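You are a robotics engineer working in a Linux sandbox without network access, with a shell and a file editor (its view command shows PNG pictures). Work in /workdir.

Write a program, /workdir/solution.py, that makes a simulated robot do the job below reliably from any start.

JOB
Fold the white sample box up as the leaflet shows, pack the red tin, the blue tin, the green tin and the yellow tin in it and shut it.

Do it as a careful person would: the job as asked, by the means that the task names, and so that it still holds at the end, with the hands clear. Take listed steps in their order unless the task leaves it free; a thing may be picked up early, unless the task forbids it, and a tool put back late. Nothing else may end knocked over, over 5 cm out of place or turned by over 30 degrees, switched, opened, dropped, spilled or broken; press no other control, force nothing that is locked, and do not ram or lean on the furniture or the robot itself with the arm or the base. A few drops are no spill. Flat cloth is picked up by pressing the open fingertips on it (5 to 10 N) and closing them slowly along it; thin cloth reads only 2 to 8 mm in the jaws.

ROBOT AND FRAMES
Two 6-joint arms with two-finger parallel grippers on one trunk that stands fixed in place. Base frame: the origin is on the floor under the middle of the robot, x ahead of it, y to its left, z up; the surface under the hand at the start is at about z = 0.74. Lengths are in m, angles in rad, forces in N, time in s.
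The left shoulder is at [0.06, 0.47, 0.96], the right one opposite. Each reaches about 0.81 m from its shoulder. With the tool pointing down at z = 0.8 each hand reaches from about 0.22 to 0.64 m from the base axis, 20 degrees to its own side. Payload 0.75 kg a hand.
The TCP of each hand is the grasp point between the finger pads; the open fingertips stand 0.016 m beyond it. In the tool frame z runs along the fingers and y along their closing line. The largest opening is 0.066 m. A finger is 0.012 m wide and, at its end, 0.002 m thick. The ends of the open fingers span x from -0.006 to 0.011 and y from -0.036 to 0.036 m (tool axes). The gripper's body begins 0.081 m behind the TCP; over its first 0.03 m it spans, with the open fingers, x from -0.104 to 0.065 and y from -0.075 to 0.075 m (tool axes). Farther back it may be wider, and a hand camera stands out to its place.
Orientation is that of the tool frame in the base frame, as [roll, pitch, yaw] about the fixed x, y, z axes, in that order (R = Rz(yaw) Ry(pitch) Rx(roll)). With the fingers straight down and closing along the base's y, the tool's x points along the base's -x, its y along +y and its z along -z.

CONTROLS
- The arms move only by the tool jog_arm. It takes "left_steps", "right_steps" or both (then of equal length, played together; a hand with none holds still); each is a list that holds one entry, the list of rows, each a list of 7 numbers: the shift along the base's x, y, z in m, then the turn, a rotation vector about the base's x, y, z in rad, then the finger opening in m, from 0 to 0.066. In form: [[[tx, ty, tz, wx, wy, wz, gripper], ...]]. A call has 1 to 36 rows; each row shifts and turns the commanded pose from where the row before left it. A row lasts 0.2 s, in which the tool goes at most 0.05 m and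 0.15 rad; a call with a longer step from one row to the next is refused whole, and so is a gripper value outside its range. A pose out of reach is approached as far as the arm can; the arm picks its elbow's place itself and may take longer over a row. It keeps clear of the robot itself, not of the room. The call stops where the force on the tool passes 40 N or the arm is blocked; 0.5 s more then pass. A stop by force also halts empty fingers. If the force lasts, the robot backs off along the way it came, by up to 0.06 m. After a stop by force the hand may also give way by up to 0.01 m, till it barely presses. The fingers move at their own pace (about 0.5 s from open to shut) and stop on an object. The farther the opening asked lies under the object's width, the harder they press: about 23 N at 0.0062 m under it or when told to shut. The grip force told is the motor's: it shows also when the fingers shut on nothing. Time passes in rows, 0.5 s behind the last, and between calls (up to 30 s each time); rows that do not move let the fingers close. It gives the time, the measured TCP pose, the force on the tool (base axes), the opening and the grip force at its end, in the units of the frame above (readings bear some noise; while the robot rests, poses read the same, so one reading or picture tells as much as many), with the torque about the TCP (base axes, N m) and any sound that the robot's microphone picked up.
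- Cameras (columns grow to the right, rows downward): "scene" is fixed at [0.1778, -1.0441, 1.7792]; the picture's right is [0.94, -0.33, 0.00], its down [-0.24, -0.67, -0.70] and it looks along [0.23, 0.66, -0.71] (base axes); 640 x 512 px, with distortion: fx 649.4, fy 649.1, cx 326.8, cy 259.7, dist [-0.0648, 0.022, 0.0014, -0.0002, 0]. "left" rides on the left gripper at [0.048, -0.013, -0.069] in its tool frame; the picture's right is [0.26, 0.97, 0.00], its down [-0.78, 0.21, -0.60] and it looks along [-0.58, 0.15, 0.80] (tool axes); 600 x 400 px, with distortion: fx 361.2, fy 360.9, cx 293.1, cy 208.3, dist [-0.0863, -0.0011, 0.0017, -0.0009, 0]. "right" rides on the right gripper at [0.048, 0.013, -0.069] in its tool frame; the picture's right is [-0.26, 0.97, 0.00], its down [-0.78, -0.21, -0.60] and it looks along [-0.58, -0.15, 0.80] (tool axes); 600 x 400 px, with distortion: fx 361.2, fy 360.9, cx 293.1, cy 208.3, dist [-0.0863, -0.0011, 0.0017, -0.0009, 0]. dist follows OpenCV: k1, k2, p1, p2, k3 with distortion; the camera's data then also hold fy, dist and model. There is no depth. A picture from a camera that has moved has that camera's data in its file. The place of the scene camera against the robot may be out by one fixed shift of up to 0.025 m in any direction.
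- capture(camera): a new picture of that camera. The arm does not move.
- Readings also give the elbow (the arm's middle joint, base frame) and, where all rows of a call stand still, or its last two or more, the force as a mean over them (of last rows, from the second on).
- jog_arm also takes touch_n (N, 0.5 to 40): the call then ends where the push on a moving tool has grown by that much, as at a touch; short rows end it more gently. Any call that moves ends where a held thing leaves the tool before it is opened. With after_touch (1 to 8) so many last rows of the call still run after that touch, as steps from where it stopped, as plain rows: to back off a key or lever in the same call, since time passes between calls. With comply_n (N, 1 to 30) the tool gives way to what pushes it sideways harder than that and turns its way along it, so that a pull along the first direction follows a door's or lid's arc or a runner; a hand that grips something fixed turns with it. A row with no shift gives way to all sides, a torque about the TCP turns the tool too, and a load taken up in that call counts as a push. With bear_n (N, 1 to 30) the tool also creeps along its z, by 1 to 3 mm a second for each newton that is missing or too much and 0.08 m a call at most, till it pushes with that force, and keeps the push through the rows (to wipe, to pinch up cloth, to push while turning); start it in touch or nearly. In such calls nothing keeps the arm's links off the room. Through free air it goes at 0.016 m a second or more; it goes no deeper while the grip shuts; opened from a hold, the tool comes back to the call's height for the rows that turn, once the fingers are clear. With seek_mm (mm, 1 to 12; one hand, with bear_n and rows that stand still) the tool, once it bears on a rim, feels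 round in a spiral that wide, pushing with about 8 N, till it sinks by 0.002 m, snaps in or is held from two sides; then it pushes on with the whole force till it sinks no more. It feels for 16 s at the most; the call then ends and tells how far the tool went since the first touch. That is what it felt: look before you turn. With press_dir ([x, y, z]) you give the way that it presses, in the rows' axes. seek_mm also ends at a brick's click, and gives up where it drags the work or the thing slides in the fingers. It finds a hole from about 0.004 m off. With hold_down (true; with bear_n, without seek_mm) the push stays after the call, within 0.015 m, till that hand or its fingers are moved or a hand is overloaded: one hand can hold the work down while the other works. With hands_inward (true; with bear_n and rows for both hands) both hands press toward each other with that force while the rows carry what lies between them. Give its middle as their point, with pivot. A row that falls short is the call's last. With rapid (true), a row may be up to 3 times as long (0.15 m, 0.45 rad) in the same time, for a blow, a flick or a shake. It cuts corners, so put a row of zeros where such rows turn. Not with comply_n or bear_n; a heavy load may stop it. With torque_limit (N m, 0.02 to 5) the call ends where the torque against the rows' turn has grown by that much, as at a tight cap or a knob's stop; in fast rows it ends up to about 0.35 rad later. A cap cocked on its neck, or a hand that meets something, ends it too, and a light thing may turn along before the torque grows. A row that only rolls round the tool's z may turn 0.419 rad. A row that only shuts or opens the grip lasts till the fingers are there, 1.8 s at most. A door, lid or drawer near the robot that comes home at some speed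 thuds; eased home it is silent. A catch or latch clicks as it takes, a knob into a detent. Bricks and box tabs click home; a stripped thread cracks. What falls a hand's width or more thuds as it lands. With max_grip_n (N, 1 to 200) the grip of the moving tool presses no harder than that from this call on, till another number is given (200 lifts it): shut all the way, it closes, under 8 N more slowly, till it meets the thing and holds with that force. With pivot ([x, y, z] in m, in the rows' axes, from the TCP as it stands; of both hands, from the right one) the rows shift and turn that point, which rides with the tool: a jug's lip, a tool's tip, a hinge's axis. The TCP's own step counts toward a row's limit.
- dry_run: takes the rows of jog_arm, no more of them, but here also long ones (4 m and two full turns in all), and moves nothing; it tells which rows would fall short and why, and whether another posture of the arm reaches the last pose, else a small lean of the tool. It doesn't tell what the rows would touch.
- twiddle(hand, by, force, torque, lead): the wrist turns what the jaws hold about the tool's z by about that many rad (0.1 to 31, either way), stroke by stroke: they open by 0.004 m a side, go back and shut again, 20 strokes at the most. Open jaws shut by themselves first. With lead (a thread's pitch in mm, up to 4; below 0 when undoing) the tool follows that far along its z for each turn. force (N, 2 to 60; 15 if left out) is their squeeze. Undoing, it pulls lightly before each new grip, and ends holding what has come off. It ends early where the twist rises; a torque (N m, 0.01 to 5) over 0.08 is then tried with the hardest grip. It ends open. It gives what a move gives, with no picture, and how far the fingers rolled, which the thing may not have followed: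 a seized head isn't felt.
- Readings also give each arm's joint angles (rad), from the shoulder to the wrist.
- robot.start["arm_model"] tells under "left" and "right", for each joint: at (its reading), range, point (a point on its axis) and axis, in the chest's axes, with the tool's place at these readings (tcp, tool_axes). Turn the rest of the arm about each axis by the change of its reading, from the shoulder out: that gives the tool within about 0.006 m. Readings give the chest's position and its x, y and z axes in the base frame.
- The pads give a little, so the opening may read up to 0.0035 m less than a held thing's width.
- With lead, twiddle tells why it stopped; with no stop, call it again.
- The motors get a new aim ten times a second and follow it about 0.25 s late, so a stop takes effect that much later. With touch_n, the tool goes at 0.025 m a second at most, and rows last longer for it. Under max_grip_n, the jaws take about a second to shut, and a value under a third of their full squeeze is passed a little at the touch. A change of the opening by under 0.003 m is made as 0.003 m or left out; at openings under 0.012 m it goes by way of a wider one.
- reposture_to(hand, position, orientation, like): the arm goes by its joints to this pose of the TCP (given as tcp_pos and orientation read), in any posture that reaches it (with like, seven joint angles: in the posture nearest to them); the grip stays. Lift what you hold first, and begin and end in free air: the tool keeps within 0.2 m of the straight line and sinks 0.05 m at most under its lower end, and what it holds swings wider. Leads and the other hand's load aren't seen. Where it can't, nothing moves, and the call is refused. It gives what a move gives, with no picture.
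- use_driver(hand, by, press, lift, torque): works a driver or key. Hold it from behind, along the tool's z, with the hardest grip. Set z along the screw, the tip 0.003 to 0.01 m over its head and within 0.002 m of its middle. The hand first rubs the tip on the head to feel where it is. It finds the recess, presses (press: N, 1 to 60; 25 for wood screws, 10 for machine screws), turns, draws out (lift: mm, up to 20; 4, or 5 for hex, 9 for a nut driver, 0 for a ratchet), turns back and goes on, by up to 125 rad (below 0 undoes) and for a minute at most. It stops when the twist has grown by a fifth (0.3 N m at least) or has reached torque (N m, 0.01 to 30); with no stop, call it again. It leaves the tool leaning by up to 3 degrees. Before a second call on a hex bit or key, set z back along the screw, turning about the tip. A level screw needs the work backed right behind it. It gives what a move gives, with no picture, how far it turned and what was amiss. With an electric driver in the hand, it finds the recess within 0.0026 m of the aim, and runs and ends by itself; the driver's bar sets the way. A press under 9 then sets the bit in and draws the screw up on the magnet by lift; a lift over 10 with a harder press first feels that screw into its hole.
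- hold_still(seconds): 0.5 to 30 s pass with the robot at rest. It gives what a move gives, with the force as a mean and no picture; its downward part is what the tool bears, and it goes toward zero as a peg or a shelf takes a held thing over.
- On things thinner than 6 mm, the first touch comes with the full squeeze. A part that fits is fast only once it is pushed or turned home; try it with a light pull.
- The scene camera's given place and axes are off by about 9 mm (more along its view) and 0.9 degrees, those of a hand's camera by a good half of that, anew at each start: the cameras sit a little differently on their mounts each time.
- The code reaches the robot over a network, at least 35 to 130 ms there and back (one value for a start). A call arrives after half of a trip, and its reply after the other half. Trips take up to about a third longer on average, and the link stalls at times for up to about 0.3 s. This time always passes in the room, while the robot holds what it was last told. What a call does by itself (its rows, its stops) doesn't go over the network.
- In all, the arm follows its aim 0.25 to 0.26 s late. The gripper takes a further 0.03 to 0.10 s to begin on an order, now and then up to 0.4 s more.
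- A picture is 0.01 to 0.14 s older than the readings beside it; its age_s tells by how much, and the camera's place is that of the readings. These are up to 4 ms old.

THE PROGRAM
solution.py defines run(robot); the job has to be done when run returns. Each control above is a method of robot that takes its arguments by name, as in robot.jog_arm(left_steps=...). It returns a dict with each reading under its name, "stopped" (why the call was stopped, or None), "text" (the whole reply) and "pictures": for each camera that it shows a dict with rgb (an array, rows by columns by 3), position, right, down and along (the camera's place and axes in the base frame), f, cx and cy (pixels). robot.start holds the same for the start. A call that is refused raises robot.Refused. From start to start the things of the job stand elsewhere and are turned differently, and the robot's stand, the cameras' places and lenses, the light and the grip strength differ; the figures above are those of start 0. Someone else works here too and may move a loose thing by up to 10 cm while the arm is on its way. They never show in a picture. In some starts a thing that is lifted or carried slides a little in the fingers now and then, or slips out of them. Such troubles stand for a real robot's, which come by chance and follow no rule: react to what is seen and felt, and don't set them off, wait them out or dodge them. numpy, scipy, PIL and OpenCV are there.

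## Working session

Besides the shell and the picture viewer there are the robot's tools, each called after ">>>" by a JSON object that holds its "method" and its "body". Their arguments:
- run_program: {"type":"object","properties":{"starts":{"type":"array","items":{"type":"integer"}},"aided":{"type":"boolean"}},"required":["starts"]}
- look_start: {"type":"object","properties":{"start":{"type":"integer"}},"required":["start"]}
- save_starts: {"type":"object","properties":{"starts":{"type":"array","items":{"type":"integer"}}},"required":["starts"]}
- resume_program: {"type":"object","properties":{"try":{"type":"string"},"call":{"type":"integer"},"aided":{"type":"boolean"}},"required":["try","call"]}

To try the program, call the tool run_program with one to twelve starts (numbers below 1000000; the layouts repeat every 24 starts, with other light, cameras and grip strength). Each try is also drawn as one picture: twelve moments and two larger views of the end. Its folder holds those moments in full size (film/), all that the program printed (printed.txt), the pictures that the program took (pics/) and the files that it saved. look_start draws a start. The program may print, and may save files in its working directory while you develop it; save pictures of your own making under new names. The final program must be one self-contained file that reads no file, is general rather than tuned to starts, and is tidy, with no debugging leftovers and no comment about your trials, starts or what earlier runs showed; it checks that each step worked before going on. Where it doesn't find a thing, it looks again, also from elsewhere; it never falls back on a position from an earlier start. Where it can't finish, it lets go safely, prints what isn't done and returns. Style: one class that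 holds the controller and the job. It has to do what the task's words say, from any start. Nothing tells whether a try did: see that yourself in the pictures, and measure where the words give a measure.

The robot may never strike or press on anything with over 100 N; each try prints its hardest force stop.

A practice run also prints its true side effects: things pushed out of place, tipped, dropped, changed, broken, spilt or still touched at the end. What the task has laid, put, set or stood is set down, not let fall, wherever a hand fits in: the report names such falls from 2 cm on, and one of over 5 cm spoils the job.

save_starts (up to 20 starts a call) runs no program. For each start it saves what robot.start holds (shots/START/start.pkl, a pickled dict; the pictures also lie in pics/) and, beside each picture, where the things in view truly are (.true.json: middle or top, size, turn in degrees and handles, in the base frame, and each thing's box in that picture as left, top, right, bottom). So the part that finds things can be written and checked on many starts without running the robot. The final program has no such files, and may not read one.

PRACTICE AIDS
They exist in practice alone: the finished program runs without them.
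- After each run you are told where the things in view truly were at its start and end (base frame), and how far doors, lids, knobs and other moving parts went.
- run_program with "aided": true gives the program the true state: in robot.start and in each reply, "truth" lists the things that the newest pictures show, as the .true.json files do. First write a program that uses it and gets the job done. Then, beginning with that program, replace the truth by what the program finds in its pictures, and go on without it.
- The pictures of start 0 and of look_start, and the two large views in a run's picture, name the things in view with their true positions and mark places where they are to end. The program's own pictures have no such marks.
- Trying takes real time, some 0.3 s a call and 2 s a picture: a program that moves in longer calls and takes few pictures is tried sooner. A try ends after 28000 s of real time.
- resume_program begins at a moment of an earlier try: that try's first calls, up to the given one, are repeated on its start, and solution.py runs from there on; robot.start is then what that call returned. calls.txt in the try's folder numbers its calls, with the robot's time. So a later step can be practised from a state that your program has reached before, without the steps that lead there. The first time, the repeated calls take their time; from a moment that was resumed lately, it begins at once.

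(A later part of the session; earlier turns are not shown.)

```bash
cd /workdir; cat dev/core.py
```

```text
"""Folds the white sample box, packs the four tins in it and shuts it."""
import contextlib
import functools
import itertools
import re

import cv2
import numpy as np
from scipy.optimize import least_squares
from scipy.spatial.transform import Rotation

HANDS = ("left", "right")
OTHER = {"left": "right", "right": "left"}
SIDE = {"left": 1, "right": -1}
X, Y, Z = np.eye(3)
TABLE = 0.74
OPEN = 0.066
ROW = 0.2
HOLD = 15  # N with which a hand holds the box down
BENCH = (0.392, -0.005)  # where both hands reach every part of the box

# The arm: links, joint ranges, the hand camera's mount and the middle of the fingertips (tool axes).
SHOULDER = {hand: np.array([0.06, 0.47 * SIDE[hand], 0.96]) for hand in HANDS}
UPPER_ARM = np.array([0.05955, 0.0, 0.3])
FOREARM = 0.3
WRIST_TO_TCP = 0.19974
JOINT_LOW = np.array([-3.0, -1.7, 0.27, -2.9, 0.25, -3.0])
JOINT_HIGH = np.array([3.0, 1.21, 3.0, 2.9, 2.17, 3.0])
BENT = 0.6  # the elbow's angle from which the arm is well clear of its full stretch
SOFTNESS = np.array([0.37, 0.31, 0.16, 0.7, 0.7, 0.5])  # degrees per N m
CAMERA_PLACE = {hand: np.array([0.0477, -0.0126 * SIDE[hand], -0.0692]) for hand in HANDS}
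CAMERA_TURN = {"left": np.radians([-31.15, -23.98, 72.48]), "right": np.radians([-25.67, -33.36, 100.85])}
TIP = np.array([0.004, 0.0, 0.0151])
CORNER = 0.0047
# The hand's body as blocks (middle, half size) from the fingertips: rail, camera bar and wrist.
BODY = np.array([[[-0.002, 0, -0.105], [0.018, 0.072, 0.017]],
                 [[-0.025, 0, -0.122], [0.087, 0.024, 0.03]],
                 [[-0.004, 0, -0.185], [0.033, 0.036, 0.065]]])
# Spread of an arm's unknowns: joint zeros, its foot's shift and lean, its camera's shift and turn.
ARM_SPREAD = np.r_[[0.03] * 6, [0.005] * 3, [0.004] * 2, [0.006] * 3, [0.008] * 3]

# The blank in mm, as it lies flat: x runs to its right side, y to the lid. Each panel has a parent,
# a point on its crease, the crease's axis and the right half (or right one of a pair) of its outline.
CARD = 0.003
BLANK = (
    ("floor", None, (0, 0), (1, 0), [(91.5, -81.5), (91.5, 81.5)]),
    ("side*", "floor", (91.5, 0), (0, -1), [(91.5, -78.3), (130.8, -78.3), (130.8, 78.3), (91.5, 78.3)]),
    ("front ear*", "side*", (0, -78.3), (-1, 0),
     [(94.7, -127.5), (118.6, -127.5), (128.9, -108.5), (128.9, -78.3), (94.7, -78.3)]),
    ("back ear*", "side*", (0, 78.3), (1, 0), [(94.5, 78.3), (128.5, 78.3), (128.5, 104), (118.4, 124), (94.5, 124)]),
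    ("front", "floor", (0, -81.5), (-1, 0), [(91.5, -120.5), (91.5, -81.5)]),
    ("rim", "front", (0, -120.5), (-1, 0), [(87.3, -127.5), (87.3, -120.5)]),
    ("inner", "rim", (0, -127.5), (-1, 0), [(85, -163), (87.3, -127.5)]),
    ("back", "floor", (0, 81.5), (1, 0), [(91.5, 81.5), (91.5, 120.5)]),
    ("lid", "back", (0, 120.5), (1, 0), [(87.2, 120.5), (87.2, 271), (80, 274)]),
    ("wing*", "lid", (87.2, 0), (0, -1),
     [(87.2, 126), (94.5, 128.2), (101.5, 134), (109, 144), (117.3, 160), (117.3, 253), (87.2, 265)]),
    ("flap", "lid", (0, 274), (1, 0), [(80, 274), (71, 300.5)]),
)
TAB = [(33, -163), (34, -166), (65, -166), (66, -163)]
SLOT = [(32, -72.5), (68, -72.5), (68, -76.5), (32, -76.5)]
FRONT = ("front", "rim", "inner")
LOCKED = ({"front": 89, "rim": 82, "inner": 97}
          | {f"{name} {which}": 90 for name in ("side", "front ear") for which in HANDS})
# Stages of rolling the front: its three angles, and the backing fingertip's height and distance from it in mm.
ROLL = ((85, 42, 8, 30, 4), (86, 60, 10, 26, 3), (86, 78, 12, 22, 2), (86, 95, 14, 20, 2), (87, 97, 28, 18, 1),
        (88, 96, 42, 17, 1))
CLOSE_ROLL = ((84, 10, 70, 26, 2), (87, 12, 90, 26, 1), *3 * [(89, 15, 108, 25, 0)], *4 * [(90, 20, 120, 23, 0)],
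              *4 * [(90, 40, 115, 20, 0)], *10 * [(90, 65, 108, 18, 0)])
# Its last stages, with the fingers straight down: their height and opening in mm, and their push in N.
ROLL_END = ((15, 26, 4), *8 * [(5.5, 26, 3)], (5.5, 26, 0), *2 * [(6, 21, -1)], *2 * [(7, 17, -2)], (7, 13, -2),
            (7, 10, 0))
# Creases that are searched for together in the pictures: least and greatest angle and step in degrees.
CREASE_SEARCHES = (*({f"side {which}": (-4, 130, 2)} for which in HANDS),
                   *({f"{end} ear {which}": (-80, 130, 2)} for end in ("front", "back") for which in HANDS),
                   {"front": (0, 96, 3), "rim": (2, 82, 20), "inner": (-10, 98, 4)},
                   {"back": (0, 93, 3), "lid": (-6, 102, 1.5)},
                   *({name: (-80, 140, 2)} for name in ("wing left", "wing right", "flap")))

# Each tin's hue, the hue's reach, its least saturation and its place in the box in mm.
TINS = {"red": (0, 16, 0.42, (-40, 31)), "blue": (222, 22, 0.5, (40, 31)),
        "green": (138, 28, 0.35, (-40, -25)), "yellow": (45, 12, 0.6, (40, -25))}
ROUND, IN_PART = 0.8, 0.45  # share of its circle that a tin fills when it shows whole, and in part
TIN_LID, TIN_GRIP, CARRY = TABLE + 0.018, TABLE + 0.0095, TABLE + 0.056


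class Unfinished(Exception):
    """A step could not be done."""


class Stopped(Unfinished):
    """The robot stopped a move."""


class Hemmed(Unfinished):
    """A hand has no room for a move."""


class BoxPacker:
    """The controller and the job."""

    def __init__(self, robot):
        self.robot = robot
        self.reading = robot.start
        self.calibration = {hand: np.zeros(len(ARM_SPREAD)) for hand in HANDS}
        self.aim = {hand: self.joints(hand) for hand in HANDS}
        self.goal = {hand: self.joints(hand) for hand in HANDS}
        self.way = {hand: np.ones(6) for hand in HANDS}
        self.remainder = {hand: np.zeros(6) for hand in HANDS}
        self.astray, self.touched = (), ()
        self.carrying, self.clicks = False, 0
        self.tins, self.bench = {}, np.array(BENCH)
        self.grip = {hand: OPEN for hand in HANDS}
        self.force = {hand: np.zeros(3) for hand in HANDS}
        self.effort = dict.fromkeys(HANDS, 1.0)
        self.leaflet_foot = 0.6
        self.build_blank()
        self.box_place = np.array([0.0, 0.0, TABLE + CARD / 2])
        self.box_axes = np.eye(3)
        self.fold = np.zeros(len(self.names))

    # ------------------------------------------------------------------ kinematics

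    @staticmethod
    def turn(vector):
        """Matrix of a rotation vector."""
        x, y, z = vector
        angle = np.sqrt(x * x + y * y + z * z) + 1e-12
        cross = np.array([[0, -z, y], [z, 0, -x], [-y, x, 0]]) / angle
        return np.eye(3) + np.sin(angle) * cross + (1 - np.cos(angle)) * cross @ cross

    @staticmethod
    def turn_vector(matrix):
        return Rotation.from_matrix(matrix).as_rotvec()

    @staticmethod
    def unit(vector):
        return np.asarray(vector, float) / (np.linalg.norm(vector, axis=-1, keepdims=True) + 1e-12)

    def pointing(self, azimuth, tilt, roll=0.0):
        """Tool axes with the fingers tilted from straight down toward an azimuth (degrees)."""
        azimuth, tilt, roll = np.radians([azimuth, tilt, roll])
        return self.turn(Z * azimuth) @ self.turn(Y * (np.pi - tilt)) @ self.turn(Z * roll)

    def tool_axes(self, along, closing):
        """Tool axes with the fingers along one way and closing as nearly as can be along another."""
        across = self.unit(np.cross(closing, along))
        return np.column_stack([across, np.cross(self.unit(along), across), self.unit(along)])

    def links(self, hand, q):
        """Elbow, wrist, TCP, tool axes and joint axes for the joint angles q."""
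        frames = [np.eye(3)]
        for axis, angle in zip((Z, Y, Y, Z, Y, Z), q):
            frames.append(frames[-1] @ self.turn(axis * angle))
        elbow = SHOULDER[hand] + frames[2] @ UPPER_ARM
        wrist = elbow + frames[3][:, 2] * FOREARM
        axes = np.array([frame[:, column] for frame, column in zip(frames, (2, 1, 1, 2, 1, 2))])
        return elbow, wrist, wrist + frames[6][:, 2] * WRIST_TO_TCP, frames[6], axes

    def solve(self, hand, tcp, axes):
        """Joint angles for a TCP pose; out of reach, the elbow's angle lies under its range."""
        wrist = tcp - WRIST_TO_TCP * axes[:, 2] - SHOULDER[hand]
        upper, crank = np.linalg.norm(UPPER_ARM), np.arctan2(UPPER_ARM[0], UPPER_ARM[2])
        cosine = (wrist @ wrist - upper ** 2 - FOREARM ** 2) / (2 * upper * FOREARM)
        bend = np.arccos(np.clip(cosine, -1, 1))
        waist = np.arctan2(wrist[1], wrist[0])
        shoulder = (np.arctan2(np.hypot(*wrist[:2]), wrist[2]) - crank
                    - np.arctan2(FOREARM * np.sin(bend), upper + FOREARM * np.cos(bend)))
        rest = (self.turn(Z * waist) @ self.turn(Y * (shoulder + bend + crank))).T @ axes
        return np.array([waist, shoulder, bend + crank - max(cosine - 1, 0), np.arctan2(rest[1, 2], rest[0, 2]),
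                         np.arccos(np.clip(rest[2, 2], -1, 1)), np.arctan2(rest[2, 1], -rest[2, 0])])

    def joints(self, hand):
        """Joint angles as read; the TCP reading tells them more finely than the encoders do."""
        axes = Rotation.from_euler("xyz", self.reading[hand + "_orientation"]).as_matrix()
        return self.solve(hand, np.array(self.reading[hand + "_tcp_pos"]), axes)

    def tip(self, hand, q=None, calibration=None):
        """True place and axes of the fingertips for read joint angles."""
        c = self.calibration[hand] if calibration is None else calibration
        _, _, tcp, axes, _ = self.links(hand, (self.joints(hand) if q is None else q) + c[:6])
        lean = self.turn([c[9], c[10], 0])
        return SHOULDER[hand] + c[6:9] + lean @ (tcp + axes @ TIP - SHOULDER[hand]), lean @ axes

    def joints_for(self, hand, place, axes):
        """The joint readings at which the fingertips truly have this pose."""
        c = self.calibration[hand]
        back = self.turn([c[9], c[10], 0]).T
        tcp = SHOULDER[hand] + back @ (place - axes @ TIP - SHOULDER[hand] - c[6:9])
        return self.solve(hand, tcp, back @ axes) - c[:6]

    def camera(self, hand, q=None, calibration=None):
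        """True place and axes (right, down, along) of a hand's camera."""
        c = self.calibration[hand] if calibration is None else calibration
        place, axes = self.tip(hand, q, c)
        return (place + axes @ (CAMERA_PLACE[hand] + c[11:14] - TIP),
                axes @ self.turn(c[14:17]) @ self.turn(CAMERA_TURN[hand]))

    @staticmethod
    def joint_room(q):
        """How far the joints are from the ends of their ranges; negative beyond them."""
        return min(np.min(q - JOINT_LOW), np.min(JOINT_HIGH - q))

    # ------------------------------------------------------------------ motion

    def call(self, name, **arguments):
        reply = getattr(self.robot, name)(**arguments)
        if "left_tcp_pos" in reply:
            self.reading = reply
        self.clicks += str(reply.get("heard")).count("click")
        return reply

    def lead(self, hand, q, way, force):
        """How far the joints' aims must lead them against weight and friction, and to bear on things."""
        elbow, wrist, tcp, axes, joint_axes = self.links(hand, q)
        shoulder = SHOULDER[hand]
        pivots = np.array([shoulder, shoulder, elbow, wrist, wrist, wrist])
        load = np.zeros(6)
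        for mass, place, bearers in ((0.79, shoulder + 0.85 * (elbow - shoulder), 2),
                                     (0.73, elbow + 0.62 * (wrist - elbow), 3),
                                     (0.71, wrist + axes @ [-0.02, 0, 0.1], 6)):
            arm = place - pivots
            load[:bearers] += 9.81 * mass * (arm[:, 0] * joint_axes[:, 1] - arm[:, 1] * joint_axes[:, 0])[:bearers]
        sag = load * [0, 0.19, 0.09, 0.7, 0.7, 0.5]
        sag -= np.cross(joint_axes, tcp + axes @ TIP - pivots) @ force * SOFTNESS
        friction = np.abs(load) * [0, 0.10, 0, 0, 0, 0] + [0.17, 0.25, 0.4, 0.15, 0.25, 0.2]
        return np.radians(way * friction - sag)

    def drive(self, tracks, rest=0, **options):
        """Plays tracks of (joint angles, opening, force), one row each, with sag and friction allowed for."""
        tracks = {hand: [(self.goal[hand], self.grip[hand], self.force[hand])] for hand in self.astray} | tracks
        count = max(len(track) for track in tracks.values()) + rest
        aims = [{} for _ in range(count)]
        for hand, track in tracks.items():
            extreme = self.goal[hand]
            for aim, (q, grip, force) in zip(aims, track + track[-1:] * count):
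                change = (q - extreme) * self.way[hand]
                self.way[hand] = np.where(change < -0.0012, -self.way[hand], self.way[hand])
                extreme = np.where((change > 0) | (change < -0.0012), q, extreme)
                lead = self.lead(hand, q, self.way[hand], self.effort[hand] * force)
                aim[hand] = np.clip(q + lead, JOINT_LOW - 0.05, JOINT_HIGH + 0.005), grip
            self.goal[hand], self.grip[hand], self.force[hand] = track[-1]
        self.play(aims, options)

    def play(self, aims, options):
        """Sends the arms through their aims; goes on after a stop that only says that card left the fingers."""
        self.astray = ()
        while aims:
            rows, sent, sources = {hand: [] for hand in aims[0]}, dict(self.aim), []
            for number, aim in enumerate(aims):
                for step in self.steps_to(aim, sent)[:36 - len(sources)]:
                    for hand, q in step.items():
                        rows[hand].append(self.rounded(hand, self.row(hand, sent[hand], q)) + [float(aim[hand][1])])
                    sent.update(step)
                    sources.append(number)
            reply = self.call("jog_arm", **{hand + "_steps": [rows[hand]] for hand in rows}, **options)
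            stop = reply["stopped"] or next((key for key in reply if "out of reach" in key), None)
            if not stop:
                self.aim = sent
                whole = all(np.allclose(sent[hand], q) for hand, (q, _) in aims[sources[-1]].items())
                aims = aims[sources[-1] + whole:]
                continue
            before = dict(self.aim)
            for hand in HANDS:
                self.take_over(hand)
            row = re.search(r"in row (\d+)", reply["text"])
            if self.carrying or "held thing" not in stop or not row:
                self.astray = HANDS
                for hand in rows:
                    spared = f"({OTHER[hand]} hand)" in stop
                    self.effort[hand] *= 1 if spared else 0.85
                    if spared and self.force[hand][2] == -HOLD:
                        self.force[hand] = -HOLD * Z
                    else:
                        self.goal[hand], self.force[hand] = self.joints(hand), 0 * Z
                raise Stopped(stop)
            aims = [{hand: (before[hand], self.grip[hand]) for hand in HANDS} | aim
                    for aim in aims[sources[int(row.group(1)) - 1]:]]

    def take_over(self, hand):
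        """Sets the arm's aim so that it stays where it stands, and the aim is known."""
        q = np.clip(self.joints(hand), JOINT_LOW, JOINT_HIGH)
        self.aim[hand] = q + self.lead(hand, q, 0, 0 * Z)
        _, _, tcp, axes, _ = self.links(hand, self.aim[hand])
        try:
            self.call("reposture_to", hand=hand, position=tcp.tolist(), like=self.reading[hand + "_joint angles"],
                      orientation=Rotation.from_matrix(axes).as_euler("xyz").tolist())
        except self.robot.Refused:
            self.aim[hand] = q

    def steps_to(self, aim, start):
        """The way to an aim in as few equal steps as the rows' limits allow."""
        for parts in itertools.count(1):
            steps = [{hand: start[hand] + (q - start[hand]) * k / parts for hand, (q, _) in aim.items()}
                     for k in range(parts + 1)]
            rows = [self.row(hand, a[hand], b[hand]) for a, b in zip(steps, steps[1:]) for hand in aim]
            if np.all(np.linalg.norm(np.reshape(rows, (-1, 2, 3)), axis=2) < [0.049, 0.148]):
                return steps[1:]

    def row(self, hand, start, end):
        (here, here_axes), (there, there_axes) = (self.links(hand, q)[2:4] for q in (start, end))
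        return np.r_[there - here, self.turn_vector(there_axes @ here_axes.T)]

    def rounded(self, hand, row):
        """A row as finely as the robot takes it; what is rounded off is added to the next one."""
        exact = row + self.remainder[hand]
        self.remainder[hand] = exact - exact.round(4)
        return exact.round(4).tolist()

    def line(self, hand, poses, step):
        """Track along straight lines through poses of (place, axes[, opening[, force]])."""
        last, track = (*self.tip(hand, self.goal[hand]), self.grip[hand], self.force[hand]), []
        for pose in poses:
            pose = tuple(pose) + last[len(pose):]
            shift, twist, push = pose[0] - last[0], self.turn_vector(pose[1] @ last[1].T), pose[3] - last[3]
            count = int(np.max(np.linalg.norm([shift, twist, push], axis=1) / [step, min(20 * step, 0.13), 6])) + 1
            for share in np.arange(1, count + 1) / count:
                q = self.joints_for(hand, last[0] + share * shift, self.turn(share * twist) @ last[1])
                track.append((q, pose[2], last[3] + share * push))
            last = pose
        return track

    def move(self, hand, *poses, step=0.006, **options):
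        """Moves the fingertips in straight lines; step is the way per row."""
        self.drive({hand: self.line(hand, poses, step)}, **options)

    def press(self, hand, force):
        """Changes the force with which a hand bears on what it touches."""
        self.move(hand, (*self.tip(hand, self.goal[hand]), self.grip[hand], force))

    def swing(self, hand, stations, grip):
        """Track through joint-angle stations in free air, slowing toward the end."""
        q, track = self.goal[hand], []
        for station in stations:
            way = np.linalg.norm(self.tip(hand, station)[0] - self.tip(hand, q)[0])
            count = int(max(way / 0.035, np.abs(station - q).max() / 0.125)) + 1
            track += [(q + (station - q) * k / count, grip, 0 * Z) for k in range(1, count + 1)]
            q = station
        before = track[-2][0] if len(track) > 1 else self.goal[hand]
        return track[:-1] + [(before + (q - before) * share, grip, 0 * Z) for share in (0.6, 0.9, 1.0)]
```

```bash
cd /workdir; cat dev/plan.py; sed -n 286,345p dev/fold.py; cat dev/devtail.py; cat dev/fake.py
```

```text
    # ------------------------------------------------------------------ keeping clear

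    def hand_distance(self, points, pose, opening):
        """Least distances of points from a hand's fingers and from its body."""
        local = (points - pose[0]) @ pose[1]
        x, y, back = np.abs(local[:, 0]), np.abs(local[:, 1]) - opening / 2, -local[:, 2]
        fingers = np.max([-back, back - 0.09, 0.936 * (x - 0.005 - 0.377 * back), x - 0.03,
                          0.92 * (y - 0.002 - 0.42 * back), y - 0.028, -y], axis=0)
        beyond = np.abs(local[:, None] - BODY[:, 0]) - BODY[:, 1]
        body = np.linalg.norm(np.maximum(beyond, 0), axis=2) + np.minimum(beyond.max(2), 0)
        return fingers.min(), body.min()

    @staticmethod
    def hand_points(pose, opening):
        """Points spread over a hand's fingers and over its body."""
        fingers = [[a * (0.005 + 0.377 * back), b * (opening / 2 + 0.002 + 0.4 * back), -back]
                   for back in (0, 0.02, 0.04, 0.065) for a in (-1, 1) for b in (-1, 1)]
        grid = np.stack(np.meshgrid(np.linspace(-1, 1, 5), np.linspace(-1, 1, 5), (-1, 0, 1)), -1).reshape(-1, 1, 3)
        body = (BODY[:, 0] + grid * BODY[:, 1]).reshape(-1, 3)
        return pose[0] + fingers @ pose[1].T, pose[0] + body @ pose[1].T

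    def card_points(self, moving=None):
        """Points on the box's edges and faces, but for a panel that is being moved and those that it carries."""
        origins, axes = self.panels()
        keep = ~self.carries[self.names.index(moving), self.card_panel] if moving else slice(None)
        panel = self.card_panel[keep]
        return origins[panel] + np.einsum("nij,nj->ni", axes[panel], self.card_point[keep])

    def arm_gap(self, q, grip):
        """Distance between the two arms, for joint angles and openings by hand."""
        poses = {hand: self.tip(hand, q[hand]) for hand in HANDS}
        forearms = {hand: np.linspace(*self.links(hand, q[hand])[:2], 9) for hand in HANDS}
        gaps = [np.linalg.norm(forearms["left"][:, None] - forearms["right"], axis=2).min() - 0.08]
        for hand, other in OTHER.items():
            points = np.vstack(self.hand_points(poses[other], grip[other]))
            gaps += [*self.hand_distance(points, poses[hand], grip[hand]),
                     min(self.hand_distance(forearms[other], poses[hand], grip[hand])) - 0.04]
        return min(gaps)

    def room_gap(self, points):
        """Distance of points from the table, the cloths around the work, the robot's stand and the leaflet."""
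        x, y, z = points.T
        cloths = np.maximum(np.minimum(0.32 - np.abs(y), np.maximum(0.57 - x, -0.17 - y)), z - 0.79)
        return min((z - TABLE).min(), cloths.min(), np.maximum(x - 0.178, z - 0.86).min(),
                   np.max([0.82 * (self.leaflet_foot - x + 0.7 * (z - TABLE)), y + 0.12, z - 1.01], axis=0).min())

    def free_gap(self, hand, q, grip, card):
        """How far a hand that is on its way stays from all else."""
        pose = self.tip(hand, q)
        other = OTHER[hand]
        return min(*self.hand_distance(card, pose, grip), self.room_gap(np.vstack(self.hand_points(pose, grip))),
                   self.arm_gap({hand: q, other: self.joints(other)}, {hand: grip, other: self.grip[other]}) - 0.005)

    def ease(self, hand, place, axes, grip, card):
        """The least room, in m, that the joints and the hand's body have at a pose for work."""
        q, other = self.joints_for(hand, place, axes), OTHER[hand]
        room = 0.15 * self.joint_room(q)
        if room < 0:
            return room
        return min(room, self.room_gap(self.hand_points((place, axes), grip)[1]),
                   self.hand_distance(card, (place, axes), grip)[1],
                   self.arm_gap({hand: q, other: self.joints(other)}, {hand: grip, other: self.grip[other]}))

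    def around(self, azimuth, tilt, spread=(40, 15)):
        """Tool axes near a wish (degrees, in the box's axes), the nearest first."""
        steps = [np.arange(-(reach // size), reach // size + 1) * size for reach, size in zip(spread, (10, 5))]
        changes = sorted(itertools.product(*steps), key=lambda change: np.hypot(change[0] / 10, change[1] / 5))
        return [self.turn(Z * self.box_yaw()) @ self.pointing(azimuth + a, tilt + t) for a, t in changes]

    def choose(self, hand, wishes, path, moving=None, enough=0.012):
        """The first of the wished tool axes, or its half turn, that leaves the hand room all along path(axes)."""
        card, best = self.card_points(moving), (0.0, None)
        for wish in wishes:
            for axes in (wish, wish * [-1, -1, 1]):
                room = np.inf
                for pose in path(axes):
                    room = min(room, self.ease(hand, *pose[:3], card))
                    if room <= best[0]:
                        break
                else:
                    best = (room, axes)
            if best[0] > enough:
                break
        if best[1] is None:
            raise Hemmed(f"the {hand} hand has no room for its work")
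        return best[1]

    def route(self, hand, end, grip):
        """Joint-angle stations of a free way to the joint angles end."""
        start, card, wide = self.goal[hand], self.card_points(), max(grip, self.grip[hand])

        def raised(q, height, back):
            place, axes = self.tip(hand, q)
            place, outward = place + max(height - place[2], 0) * Z, self.unit((place - SHOULDER[hand]) * [1, 1, 0])
            for nearer in np.arange(back, back + 0.15, 0.005):
                up = self.joints_for(hand, place - nearer * outward, axes)
                if up[2] > min(q[2], BENT) - 0.05:
                    break
            return np.clip(up, JOINT_LOW, JOINT_HIGH)

        enough = min(0.025, *(self.free_gap(hand, q, wide, card) - 0.003 for q in (start, end)))
        best = (-np.inf, None)
        for height, back in ((0.82, 0), (0.87, 0), (0.87, 0.08), (0.93, 0), (0.93, 0.16), (1.0, 0.05), (1.02, 0.2)):
            stations = [raised(start, height, 0), raised(start, height, back), raised(end, height, back),
                        raised(end, height, 0), end]
            gap = min(self.free_gap(hand, q, wide, card) for a, b in zip([start] + stations, stations)
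                      for q in np.linspace(a, b, int(np.abs((b - a) * [3, 3, 2, 1, 1, 0.7]).max() / 0.1) + 2)[1:])
            if gap > best[0]:
                best = (gap, stations)
            if gap >= enough:
                break
        if best[0] < min(enough, 0.003):
            raise Hemmed(f"no free way for the {hand} hand")
        return [b for a, b in zip([start] + best[1], best[1]) if np.abs(b - a).max() > 1e-4] or [end]

    def travel(self, hand, place, axes, grip=None):
        """Takes a hand through free air to a pose."""
        grip = self.grip[hand] if grip is None else grip
        end = self.joints_for(hand, place, axes)
        if self.joint_room(end) < -0.02:
            raise Hemmed(f"a place is out of the {hand} hand's reach")
        self.drive({hand: self.swing(hand, self.route(hand, end, grip), grip)}, rest=1)

    def park(self, hand):
        """Lets go of the box, and takes the hand out of the other one's way."""
        if self.force[hand].any():
            self.lift_off(hand, 0.07)
        place = np.array([0.33, 0.38 * SIDE[hand], 1.02])
        if np.linalg.norm(self.tip(hand)[0] - place) > 0.03:
            self.travel(hand, place, self.pointing(-20 * SIDE[hand], 10), OPEN)

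    def clear(self):
        for hand in sorted(HANDS, key=lambda hand: (self.force[hand].any(), -SIDE[hand] * self.tip(hand)[0][1])):
            self.park(hand)
        first = max(self.angle(name), -10)

        def pose(axes, ear, wall, opening=0.001):
            return (self.on(name, (x * 119, y * 105, 0), {name: ear, side: wall}),
                    axes @ self.turn(-Z * np.radians(x * y * max(ear, -10))), opening)

        def path(axes):
            start, end = pose(axes, self.angle(name), self.angle(side), 0.04), pose(axes, 85, 90, 0.03)
            return [self.shifted(start, 0.03 * Z), *self.dwell(start, 0.4),
                    *self.dwell(pose(axes, first, self.angle(side)), 0.8),
                    *(pose(axes, ear, 84) for ear in np.linspace(first, 148, 9)[1:]),
                    *self.dwell(pose(axes, 148, 84), 4), pose(axes, 125, 85), pose(axes, 105, 86), pose(axes, 85, 90),
                    *self.dwell(end, 0.8), self.shifted(end, 0.03 * Z)]

        away = self.unit((self.on(name, (x * 119, y * 78, 0)) - SHOULDER[hand]) * [1, 1, 0])
        wishes = [self.tool_axes(lean * away - Z, self.box_axes[:, 0]) for lean in (0, 0.05, 0.1, 0.15)]
        self.perform(hand, wishes, path)
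        self.expect({name: 85})

    def fold_ear(self, end, which):
        name, side = f"{end} ear {which}", "side " + which
        hand, spot = ("right", (30, 62)) if end == "front" else ("left", (30, -58))
        self.achieve(f"the {which} {end} ear is not folded in", hand, spot, (name, side),
                     lambda: self.turn_ear if self.angle(name) < 74 else None, name, side, tries=4)

    # ------------------------------------------------------------------ the double front wall

    @staticmethod
    def front_at(angles):
        return dict(zip(FRONT, angles))

    def front_rolled(self):
        return self.angle("front") > 78 and sum(self.angle(name) for name in FRONT) > 150

    def pry_front(self, hand):
        """Lifts the inner wall's edge off the table by the grip of a fingertip's corner."""
        inward = self.box_axes[:, 1]

        def pose(axes, depth, angle, push=0, lift=0):
            angles = self.front_at((0, 0.55 * angle, 0.45 * angle))
            return (*self.corner_at(self.on("inner", (0, depth - 163, -1.5), angles), axes, inward),
                    self.panel_axes("inner", angles) @ [0, push, lift])

        def path(axes):
            first, last = pose(axes, -6, 0), pose(axes, 1, 70)
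            return [self.shifted(first, 0.03 * Z), *self.dwell(first, 0.6), pose(axes, -4, 0, 0, -3),
                    *self.dwell(pose(axes, 1, 0, 10, -4), 1.2), *self.dwell(pose(axes, 1, 8, 10, 4), 0.8),
                    *(pose(axes, 1, angle, 10, 5) for angle in (20, 35, 50)),
                    *self.dwell(pose(axes, 1, 70, 10, 5), 2.4), last, self.shifted(last, -0.025 * inward)]

        lean = self.turn(self.box_axes[:, 0] * np.radians(8))
        self.perform(hand, [lean @ axes for axes in self.around(0, 5, (0, 10))], path, 0.003)
        self.expect(self.front_at((2, 20, 8)))

    def raise_front(self, hand):
        """Gets a fingertip under the lifted edge, pushes the front wall up and bends it over at its rim."""
        inward = self.box_axes[:, 1]
        under = self.on("inner", (0, -149.5, -1.5)) * [1, 1, 0] + (TABLE + 0.003) * Z

        def pose(axes, angles, push, y=-140):


import sys, pickle, copy, time, traceback, base64, zlib
np.set_printoptions(suppress=True, linewidth=200, precision=4)
def rd(v,n=0): 
    a=np.round(np.asarray(v,float),n); return (a.astype(int) if n==0 else a).tolist()
T0=time.time(); MAXSTOP=4; LIMIT=4200; SPLIT=0; HALT=False; CHEAT=False; VIEWS=1
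NOSTATE=('robot','log','states','names','parents','creases','outlines','carries','edge_point','edge_out','edge_panel','edge_crease','card_point','card_panel','notes')
TN={'left side':'side left','right side':'side right','left front ear':'front ear left','right front ear':'front ear right','left back ear':'back ear left','right back ear':'back ear right','front wall':'front','wall top':'rim','inner wall':'inner','back wall':'back','lid':'lid','left lid wing':'wing left','right lid wing':'wing right','tuck flap':'flap','lid flap':'flap'}
SHORT={'side left':'sL','side right':'sR','front ear left':'feL','front ear right':'feR','back ear left':'beL','back ear right':'beR','wing left':'wL','wing right':'wR'}
class Dev(BoxPacker):
    def __init__(s,robot):
        s.log={}; s.states={}; s.n=0; s.notes=[]; s.tr={}
        if STATE:
            st=pickle.loads(zlib.decompress(base64.b64decode(STATE)))
            class R: start=st['reading']
            super().__init__(R); s.robot=robot; s.__dict__.update(st)
            if 'left_tcp_pos' in robot.start:
                d=max(np.abs(np.array(robot.start[h+'_tcp_pos'])-s.reading[h+'_tcp_pos']).max() for h in HANDS)
                if d>0.0005: print('resume differs',d)
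                s.reading=robot.start
        else: super().__init__(robot)
        s.log[s.n]=('start',{},dict(robot.start,pictures={})); s.eat(robot.start)
    def eat(s,r):
        for t in r.get('truth',[]): s.tr[t['name'].replace('white sample box ','')]=dict(t,n=s.n)
    def keep(s):
        st={k:v for k,v in s.__dict__.items() if k not in NOSTATE}
        st['reading']={k:v for k,v in s.reading.items() if k not in('pictures','arm_model','text')}
        s.states[s.n]=copy.deepcopy(st)
    def mark(s,name):
        s.keep(); print(f'== {name} @{s.n} t={s.reading["time_s"]:.0f}')
    def note(s,*a): s.notes.append(f'{s.n}: '+' '.join(map(str,a)))
    def call(s,name,**k):
        if time.time()-T0>LIMIT: raise SystemError('real time')
        r=super().call(name,**k); s.n+=1; s.log[s.n]=(name,k,dict(r,pictures={c:dict(p,rgb=None) for c,p in r.get('pictures',{}).items()})); s.eat(r); s.keep()
        if name!='capture': s.note(*[f"{h[0]}{rd(s.inbox(s.tip(h)[0]))} e{rd((s.tip(h)[0]-s.tip(h,s.goal[h])[0])@s.box_axes*1000)} g{r[h+'_grip_width']*1000:.0f} F{np.linalg.norm(r[h+'_wrist_force']):.0f}" for h in HANDS if h+'_steps' in k],s.truth(),'<'+[f.name for f in traceback.extract_stack() if f.name not in('call','drive','move','press','play','work','perform')][-1])
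        for key in r:
            if 'reach' in key: s.note(key[:23],r[key]); s.reaches=getattr(s,'reaches',0)+1; s.reaches<3 and print(s.n,key[:23],r[key])
        if r['stopped']:
            (s.note if 'held thing' in r['stopped'] and not s.carrying else print)(s.n,'STOP',r['stopped'][11:60])
            s.stops=getattr(s,'stops',0)+('held thing' not in r['stopped'])
            if s.stops>MAXSTOP: raise SystemError('stops')
            if HALT and 'held thing' not in r['stopped']: raise SystemError('stop')
        for key in r:
            if 'sound' in key or 'heard' in key: print(s.n,key,r[key])
        return r
    def off(s):
        t=copy.copy(s); t.use_truth(); dp=(s.box_place-t.box_place)[:2]*1000; dy=np.degrees(s.box_yaw()-t.box_yaw())
        e={k:(s.angle(k),t.angle(k)) for k in s.names[1:]}; e['inner']=tuple(np.add(e['inner'],e.pop('rim'))+e['front']); e['lid']=tuple(np.add(e['lid'],e['back']))
        return f"d{rd(dp)} {dy:.1f} "+' '.join(f"{'*'*(k in s.touched)}{SHORT.get(k,k)}={a:.0f}/{b:.0f}" for k,(a,b) in e.items() if abs(a-b)>3), np.abs(dp).max()>6 or abs(dy)>2 or any(abs(a-b)>12 for a,b in e.values())
    def refit(s,views,touched,far,trust=5):
        sh,ag=r=super().refit(views,touched,far,trust); s.note('refit',len(views),'far'*far,[t for t in touched if t not in s.touched] or '',f"{ag.sum():.0f}/{sh.sum()}",s.off()[0] if s.tr else ''); return r
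    def recognise(s,views):
        r=super().recognise(views)
        if r and s.tr and s.off()[1]:
            print(s.n,'PERC',s.off()[0])
            if CHEAT: s.use_truth()
        if not s.tr: s.note('seen',r,rd(s.box_place*1000),rd(np.degrees(s.box_yaw())),' '.join(f"{SHORT.get(k,k)}={s.angle(k):.0f}" for k in s.names if abs(s.angle(k))>2.5))
        return r
    def look(s,hand,*a,**k):
        s.acted=s.n
        try: super().look(hand,*a,**k)
        except Unfinished as e:
            if not CHEAT or isinstance(e,Stopped): raise
            print(s.n,'PERC unrecognised'); s.use_truth(); s.touched=()
    def snap(s,hand):
        v=super().snap(hand); s.note('snap',hand,'touched',s.touched); return v
    def work(s,hand,poses,*a,**k):
        if not SPLIT:
            for i in range(10,len(poses)-1):
                if poses[i] is poses[i-10] and poses[i+1] is not poses[i]: super().work(hand,poses[:i-3],*a,**k); return super().work(hand,poses[i:],*a,**k)
            return super().work(hand,poses,*a,**k)
        for i in range(0,len(poses),SPLIT): r=super().work(hand,poses[i:i+SPLIT],*a,**k)
        return r
    def choose(s,hand,wishes,path,moving=None,*a,**k):
        try: return super().choose(hand,wishes,path,moving,*a,**k)
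        except Unfinished:
            o=OTHER[hand]
            for A in(wishes[0],wishes[0]*[-1,-1,1]):
                T=[]
                for p in path(A):
                    grip=p[2]; q=s.joints_for(hand,*p[:2]); T.append([*np.degrees(np.minimum(q-JOINT_LOW,JOINT_HIGH-q)),1000*s.room_gap(s.hand_points(p[:2],grip)[1]),1000*s.hand_distance(s.card_points(moving),p[:2],grip)[1],1000*s.arm_gap({hand:q,o:s.joints(o)},{hand:grip,o:s.grip[o]})])
                print('  why (joints, room, card, arm):',rd(np.min(T,0)),'at',rd(np.argmin(T,0)))
            raise
    def find_cloth(s,views):
        c,a=super().find_cloth(views); s.note('cloth',len(c),(a<0.004).sum(),rd(a.min()*1000) if len(a) else '',rd(c[a.argmin()]*1000) if len(a) else ''); return c,a
    def sight_tins(s,v):
        r=super().sight_tins(v); s.note('tins',[(c,rd((s.tins[c]-s.tr[c+' tin']['centre'][:2])*1000)) for c in r if r[c][0]>ROUND and c+' tin' in s.tr]); return r
    def let_go(s):
        print(s.n,'LETGO',sys.exc_info()[1],[f.name for f in traceback.extract_tb(sys.exc_info()[2])][2:-1]); super().let_go()
    def scene(s): s.call('capture',camera='scene')
    def inbox(s,p): return (p-s.box_place)@s.box_axes*1000+[0,0,1.5]
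    def truth(s):
        b=s.tr.get('white sample box')
        if not b: return ''
        return f"box {rd(np.array(b['centre'])*1000)} y{b['yaw']:.0f} t{b['tilt']:.0f} "+' '.join(f"{SHORT.get(TN.get(k,k),TN.get(k,k))}{'' if t['n']==s.n else '?'}={t['now']:.0f}" for k,t in s.tr.items() if 'now' in t and abs(t['now'])>=1)
    def tell(s,name='',*hands):
        print(s.n,name,*[f"{h[0]}{rd(s.inbox(s.tip(h)[0]),1)} e{rd((s.tip(h)[0]-s.tip(h,s.goal[h])[0])@s.box_axes*1000,1)}" for h in hands],s.truth())
    def use_truth(s):
        for k,t in s.tr.items():
            if k in TN and t['n']>=getattr(s,'acted',0): s.expect({TN[k]:t['now']})
        p,y=s.true_pose(); d,dy,c=getattr(s,'gauge',(np.array([.0028,-.0023,0]),-0.006,np.array([.433,.072,0])))
        s.box_place=c+s.turn(Z*dy)@(p-c)+d; s.box_place[2]=TABLE+CARD/2; s.box_axes=s.turn(Z*(y+dy))
    def true_pose(s):
        b=s.tr['white sample box']; P=[(np.zeros(3),b['centre'])]+[(s.creases[s.names.index(TN[k])][0],t['pivot']) for k,t in s.tr.items() if k in('left side','right side','front wall','back wall') and t['n']==b['n']]
        a,w=np.array(P).transpose(1,0,2); a0,w0=a-a.mean(0),w-w.mean(0); y0=np.radians(b['yaw'])
        y=np.arctan2((a0[:,0]*w0[:,1]-a0[:,1]*w0[:,0]).sum()+0.003*np.sin(y0),(a0*w0)[:,:2].sum()+0.003*np.cos(y0))
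        return w.mean(0)-s.turn(Z*y)@a.mean(0),y
    def fit_arms(s,*a):
        r=super().fit_arms(*a); s.note('fit',rd(np.array(r)*100)); return r
    def calibrate(s,views):
        r=super().calibrate(views); s.note('calib',r,len(views))
        if s.tr: p,y=s.true_pose(); s.gauge=(s.box_place-p,s.box_yaw()-y,p); s.note('gauge',s.gauge)
        for h in HANDS: s.note(h,rd(np.degrees(s.calibration[h][:6]),1),rd(s.calibration[h][6:]*1000,1))
        return r
    def save(s):
        pickle.dump(s.log,open('log.pkl','wb')); pickle.dump(s.states,open('states.pkl','wb')); open('notes.txt','w').write('\n'.join(s.notes)+'\n')
def job(s,first=0,last=99):
    for i,step in enumerate(s.steps()):
        if first<=i<=last:
            s.keep(); name=getattr(step,'__name__',None) or step.func.__name__+str(step.args); s.note('STEP',i,name,round(time.time()-T0),round(time.process_time())); s.marks=getattr(s,'marks','')+f' {i}@{s.n}'
            s.do(step)
        if i>=last: break
def run(robot):
    s=Dev(robot)
    try: exp(s)
    except Exception: print('\n'.join(l for l in traceback.format_exc().split('\n') if not l.startswith('    ')).replace('\n  File "solution.py", line','')[-300:])
    finally: print(getattr(s,'marks','')); s.tell(); s.mark('end'); s.save()
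"""dry test of an experiment with an ideal robot (no pictures)"""
import sys,pickle,numpy as np
from scipy.spatial.transform import Rotation as Ro
G={}; exec(compile(open('/workdir/solution.py').read(),'/workdir/solution.py','exec'),G)
class Fake:
    class Refused(Exception): pass
    def __init__(s): s.start={} if G['STATE'] else pickle.load(open('/workdir/shots/%s/start.pkl'%(sys.argv[1:] or ['7'])[0],'rb')); s.t=0
    def reply(s):
        r={'stopped':None,'text':'','time_s':s.t}; s.d.clicks=2
        for h in G['HANDS']:
            _,_,p,A,_=s.d.links(h,s.d.goal[h]); r[h+'_tcp_pos']=p; r[h+'_orientation']=Ro.from_matrix(A).as_euler('xyz'); r[h+'_grip_width']=s.d.grip[h] or 0.008; r[h+'_joint angles']=[0]*7
            r[h+'_mean force']=r[h+'_wrist_torque']=r[h+'_wrist_force']=[0,0,0]
            if s.d.joint_room(s.d.goal[h])<0: print('   !! joint room',h,s.d.goal[h])
            g=s.d.room_gap(s.d.hand_points(s.d.tip(h,s.d.goal[h]),0)[1])
            if g<0.003: print('   !! room',h,round(g,4),s.d.n,G['rd'](s.d.inbox(s.d.tip(h,s.d.goal[h])[0])))
        gap=s.d.arm_gap(s.d.goal,s.d.grip)
        if gap<0.004: print('   !! arm gap',round(gap,3),s.d.n)
        return r
    def jog_arm(s,**k): s.t+=0.6+0.2*len((k.get('left_steps') or k.get('right_steps'))[0]); return s.reply()
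    def reposture_to(s,**k): return s.reply()
    def dry_run(s,**k): return {'text':''}
    def hold_still(s,**k): return s.reply()
    def capture(s,camera): return {'stopped':None,'pictures':PICS}
PICS=pickle.load(open('/workdir/shots/7/start.pkl','rb'))['pictures']
f=Fake(); d=G['Dev'](f); f.d=d
if not G['STATE']:
    import json,glob
    K=(sys.argv[1:] or ['7'])[0]
    B=[t for fn in glob.glob(f'/workdir/shots/{K}/pics/*.true.json') for t in (lambda j:j if isinstance(j,list) else j.get('things',j))(json.load(open(fn))) if t['name']=='white sample box'][0]
    def sight(v):
        if d.box_place[0]==0: d.box_place=np.r_[B['centre'][:2],.7415]; d.box_axes=d.turn([0,0,np.radians(B['yaw'])])
        return True
    def cloth(s,views):
        y={'2':60,'5':-80,'11':70,'15':40,'16':180,'20':100,'22':60}.get(K)
        s.cl=getattr(s,'cl',0)+1
        if y is None or s.cl>1: return np.zeros((0,3)),np.zeros(0)
        return np.array([s.at(x,y,3) for x in(120,125,130,152)]),np.array([-.01,-.005,0,.022])
    G['Dev'].find_cloth=cloth
    G['Dev'].sight_blank=lambda s,v,t:sight(v); G['Dev'].calibrate=lambda s,v:[1]
G['Dev'].recognise=lambda *a,**k:True
TY=float((sys.argv[2:] or [-.24])[0]); TX=float((sys.argv[3:] or [.4])[0])
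def st(s,v):
    for i,c in enumerate(G['TINS']): s.tins.setdefault(c,np.array([TX+.078*i,TY]))
    return {c:(1,p) for c,p in s.tins.items()}
G['Dev'].sight_tins=st; G['Dev'].has_tin=lambda s:True
if G['STATE'] and d.tr and getattr(d,'cheat',True): d.use_truth()
G['Dev'].use_truth=lambda *a,**k:None
try: G['exp'](d)
finally: print('==',getattr(d,'marks',''),d.n,round(f.t))
```

```bash
cd /workdir; grep -n "def " dev/see.py dev/pack.py; sed -n '/def find_cloth/,/def sight_tins\|def tin_/p' dev/see.py | head -70; sed -n '/def steps/,$p' dev/pack.py; sed -n '/def expect/,/def at/p' dev/see.py | head -50
```

```text
dev/see.py:4:    def build_blank(self):
dev/see.py:6:        def mirrored(outline):
dev/see.py:48:    def panels(self, fold=None):
dev/see.py:62:    def outside(self, panel, points):
dev/see.py:69:    def at(self, x, y, z):
dev/see.py:73:    def in_box(self, point):
dev/see.py:77:    def folded(self, angles):
dev/see.py:84:    def panel_pose(self, name, degrees):
dev/see.py:89:    def on(self, name, point, degrees=None):
dev/see.py:94:    def panel_axes(self, name, degrees=None):
dev/see.py:97:    def face(self, name, degrees=None):
dev/see.py:101:    def angle(self, name):
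dev/see.py:104:    def expect(self, angles):
dev/see.py:107:    def box_yaw(self):
dev/see.py:113:    def project(view, points):
dev/see.py:126:    def pick(image, pixels, beyond=0):
dev/see.py:131:    def snap(self, hand):
dev/see.py:134:    def make_view(self, hand, picture):
dev/see.py:150:    def hands_mask(self, view):
dev/see.py:165:    def edges(self, view, chosen=slice(None), fold=None, shift=0 * Z):
dev/see.py:197:    def match_edges(self, view, image, reach, chosen=slice(None)):
dev/see.py:217:    def edge_misses(self, view, points, panel, found, across):
dev/see.py:230:    def fit_box(self, views, image, reaches, shift, lift, bend=0, slack=0, chosen=slice(None)):
dev/see.py:264:    def edge_evidence(view):
dev/see.py:277:    def support(self, view, chosen, folds, shifts, blur):
dev/see.py:289:    def search(self, views, chosen, ranges, blur=3, trust=5):
dev/see.py:308:    def carried(self, names):
dev/see.py:312:    def refit(self, views, touched, far, trust):
dev/see.py:330:    def recognise(self, views):
dev/see.py:352:    def find_blank(self, view, yaws):
dev/see.py:378:    def find_cloth(self, views):
dev/see.py:394:    def fit_mount(self, hand, views):
dev/see.py:410:        def outline(shift):
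dev/see.py:427:    def sight_blank(self, view, turn):
dev/see.py:441:    def fit_arms(self, views, mounts):
dev/see.py:450:        def misses(values):
dev/see.py:470:    def calibrate(self, views):
dev/pack.py:4:    def sight_tins(self, view):
dev/pack.py:24:    def find_tin(self, colour):
dev/pack.py:39:    def pick_tin(self, colour, goal):
dev/pack.py:43:        def squared(axes):
dev/pack.py:46:        def path(axes):
dev/pack.py:65:    def has_tin(self):
dev/pack.py:68:    def put_tin(self, colour, axes):
dev/pack.py:83:    def let_tin_go(self):
dev/pack.py:88:    def set_tin_down(self):
dev/pack.py:96:    def pack_tin(self, colour):
dev/pack.py:117:    def on_lid(self, axes, back, lid, height=60, off=0, push=0, down=0):
dev/pack.py:124:    def brace_front(self):
dev/pack.py:129:    def lower_lid(self):
dev/pack.py:133:        def path(axes):
dev/pack.py:143:    def tuck_flap(self, lid_axes):
dev/pack.py:147:        def poses(*stages):
dev/pack.py:158:    def press_lid(self, axes):
dev/pack.py:165:    def shut_lid(self):
dev/pack.py:190:    def steps(self):
dev/pack.py:211:    def let_go(self):
dev/pack.py:217:    def do(self, step):
dev/pack.py:225:    def do_job(self):
    def find_cloth(self, views):
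        """Places beyond the blank that all views show blue, and how far each lies from the blank."""
        xs, ys = np.meshgrid(np.arange(0.45, 0.8, 0.004), np.arange(-0.15, 0.25, 0.004))
        places = np.stack([xs, ys, np.full_like(xs, TABLE + CARD)], -1)
        blue, seen = np.zeros((2, *xs.shape))
        for view in views:
            colours = self.pick(cv2.GaussianBlur(view["colour"], (0, 0), 1.3), self.project(view, places))
            lit = colours.max(2) > 0.3
            blue += lit & (colours[..., 2] > 1.4 * colours[..., 0])
            seen += lit
        places = places[(blue > 1) & (blue > 0.75 * seen)]
        flat = self.in_box(places) / 1000
        return places, np.min([self.outside(panel, flat) for panel in range(len(self.names))], axis=0)

    # ------------------------------------------------------------------ calibration

    def fit_mount(self, hand, views):
        """Finds the camera's place on the hand from the outline of the open fingers."""
        shade = np.max([view["rgb"].max(2) for view in views], axis=0).astype(np.float32)
        shade = cv2.GaussianBlur(shade / np.percentile(shade, 80), (0, 0), 0.7)
        points, along = [], []
        for side in (1, -1):
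            y = views[0]["opening"] / 2 - 0.0002
            for start, way, lengths, sense in (([0.0087, y + 0.003, TIP[2]], [0.195, 0.454, -1], (0.002, 0.022), 1),
                                               ([-0.0008, y, TIP[2]], [-0.377, 0.107, -1], (0.002, 0.022), -1),
                                               ([-0.0008, y, TIP[2]], X, (0.002, 0.0075), 1)):
                for length in np.linspace(*lengths, 8):
                    points.append((start + length * np.array(way)) * [1, side, 1])
                    along.append(np.array(way) * [1, side, 1] * side * sense)
        points, along = np.array(points), np.array(along)
        lens = dict(views[0], pose=(CAMERA_PLACE[hand], self.turn(CAMERA_TURN[hand])))

        def outline(shift):
            here = self.project(lens, points - shift)
            return here, self.unit(self.project(lens, points + 1e-5 * along - shift) - here)[..., ::-1] * [1, -1]

        shifts = np.array(list(itertools.product(np.arange(-0.021, 0.022, 0.0015), repeat=3)))
        here, across = outline(shifts[:, None])
        contrast = self.pick(shade, here + 7 * across).clip(0, 0.7) - self.pick(shade, here - 7 * across, 1)
        shift = shifts[contrast.sum(1).argmax()]
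        for reach in (12, 7, 4):
            here, across = outline(shift)
            offsets = np.arange(-reach - 3, reach + 3, 0.25)
            profile = self.pick(shade, here[:, None] + offsets[:, None] * across[:, None], 1)
            found = here + offsets[12 + (profile[:, 16:-8] - profile[:, 8:-16]).argmax(1), None] * across
            shift = least_squares(lambda s: ((outline(s)[0] - found) * across).sum(1), shift,
                                  loss="soft_l1", f_scale=reach / 8, x_scale=0.001).x
        return shift

    def sight_blank(self, view, turn):
        """Finds the flat blank in a view, where it was or turned by up to so many degrees; notes its edges there."""
        view["pose"] = self.camera(view["hand"], view["q"])
        yaws, upper = self.box_yaw() + np.radians(np.arange(-turn, turn, 3)), self.edge_point[:, 2] > 0
        for search in (False, True):
            if search and self.find_blank(view, yaws) < 0.1:
                break
            showing, agreeing = self.fit_box([view], "white", (20, 14, 9, 6, 4, 3, 2), 0.05, 0.02, chosen=upper)
            if agreeing.sum() > max(80, 0.72 * showing.sum()):
                points, _, found, across, good = self.match_edges(view, "white", 2, upper)
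                view["marks"] = (points[good] - self.box_place) @ self.box_axes, found[good], across[good]
                return True
        return False

    def fit_arms(self, views, mounts):
        """Finds both arms' true geometry and the blank's pose; returns each view's share of edge points that fit."""
        size = len(ARM_SPREAD)
        centre = np.zeros((2, size))
        centre[:, 11:14] = mounts
        spread = ARM_SPREAD.copy()
        spread[11:14] = 0.0003
    def steps(self):
        yield self.get_ready
        yield self.lay_out
        yield self.bring_blank
        for step, which in itertools.product((self.lift_side, self.fold_side), ("right", "left")):
            yield functools.partial(step, which)
        for end in ("back", "front"):
            for which in ("right", "left"):
                yield functools.partial(self.fold_ear, end, which)
        yield self.fold_front
        self.bench = np.array(BENCH)
        yield self.fold_back
        for which in ("right", "left"):
            yield functools.partial(self.fold_wing, which)
        yield self.fold_flap
        yield self.clear
        for colour in TINS:
            yield functools.partial(self.pack_tin, colour)
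        yield self.shut_lid
        yield self.clear

    def let_go(self):
        """Sets down what is held, and takes both hands clear as far as they can be."""
        for move in (self.set_tin_down, functools.partial(self.back_off, "right"), self.clear):
            with contextlib.suppress(Unfinished, self.robot.Refused):
                move()

    def do(self, step):
        """Does a step; if it fails, once more from the beginning with the hands clear."""
        try:
            step()
        except (Unfinished, self.robot.Refused):
            self.let_go()
            step()

    def do_job(self):
        try:
            for step in self.steps():
                self.do(step)
            print("The box is folded, packed and shut.")
        except (Unfinished, self.robot.Refused) as trouble:
            self.let_go()
            print(f"The box is not packed and shut: {trouble}.")
    def expect(self, angles):
        self.fold = self.folded(angles)

    def box_yaw(self):
        return np.arctan2(self.box_axes[1, 0], self.box_axes[0, 0])

    # ------------------------------------------------------------------ pictures

    @staticmethod
    def project(view, points):
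        """Pixels of points in the room."""
        place, axes = view["pose"]
        local = (points - place) @ axes
        x, y = (local[..., k] / np.maximum(local[..., 2], 1e-4) for k in (0, 1))
        k1, k2, p1, p2, _ = view["dist"]
        x, y = np.clip(x, -1.3, 1.3), np.clip(y, -1.0, 1.0)
        r2 = x * x + y * y
        gain = 1 + k1 * r2 + k2 * r2 * r2
        return np.stack([(x * gain + 2 * p1 * x * y + p2 * (r2 + 2 * x * x)) * view["f"] + view["cx"],
                         (y * gain + 2 * p2 * x * y + p1 * (r2 + 2 * y * y)) * view["fy"] + view["cy"]], -1)

    @staticmethod
    def pick(image, pixels, beyond=0):
        """Values of an image at an array of pixels (rows of lists of them)."""
        pixels = pixels.astype(np.float32)
        return cv2.remap(image, pixels[..., 0], pixels[..., 1], cv2.INTER_LINEAR, borderValue=beyond)

    def snap(self, hand):
        return self.make_view(hand, self.call("capture", camera=hand)["pictures"][hand])

    def make_view(self, hand, picture):
        """A hand camera's picture with its true pose, how white and how like card it is, and what the hands hide."""
        view = dict(picture, hand=hand, q=self.joints(hand), pose=self.camera(hand),
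                    opening=self.reading[hand + "_grip_width"])
        rgb = picture["rgb"].astype(np.float32)
        white = cv2.GaussianBlur(rgb.min(2), (0, 0), 0.7)
        white /= np.percentile(white, 97)
        rgb = cv2.GaussianBlur(rgb, (0, 0), 0.7)
        bright = rgb[white > 0.6]
        rgb /= np.median(bright[np.argsort(bright[:, 0] / bright[:, 2])[:len(bright) // 5]], axis=0)
        rgb /= np.percentile(rgb.min(2), 97)
        pale = np.minimum(rgb[..., 2] / (rgb[..., 0] + 0.01), 1.1)
        dark = cv2.morphologyEx(np.uint8(rgb.max(2) < 0.5) & self.hands_mask(view), cv2.MORPH_OPEN, np.ones((7, 7)))
        return dict(view, colour=rgb, white=white, pale=pale, card=np.sqrt(rgb.min(2)) * pale ** 2,
                    hidden=cv2.dilate(dark, np.ones((11, 11))))

    def hands_mask(self, view):
        """Roughly where the hands and the other forearm show in a view."""
        other = OTHER[view["hand"]]
        place, axes = self.tip(view["hand"], view["q"])
```

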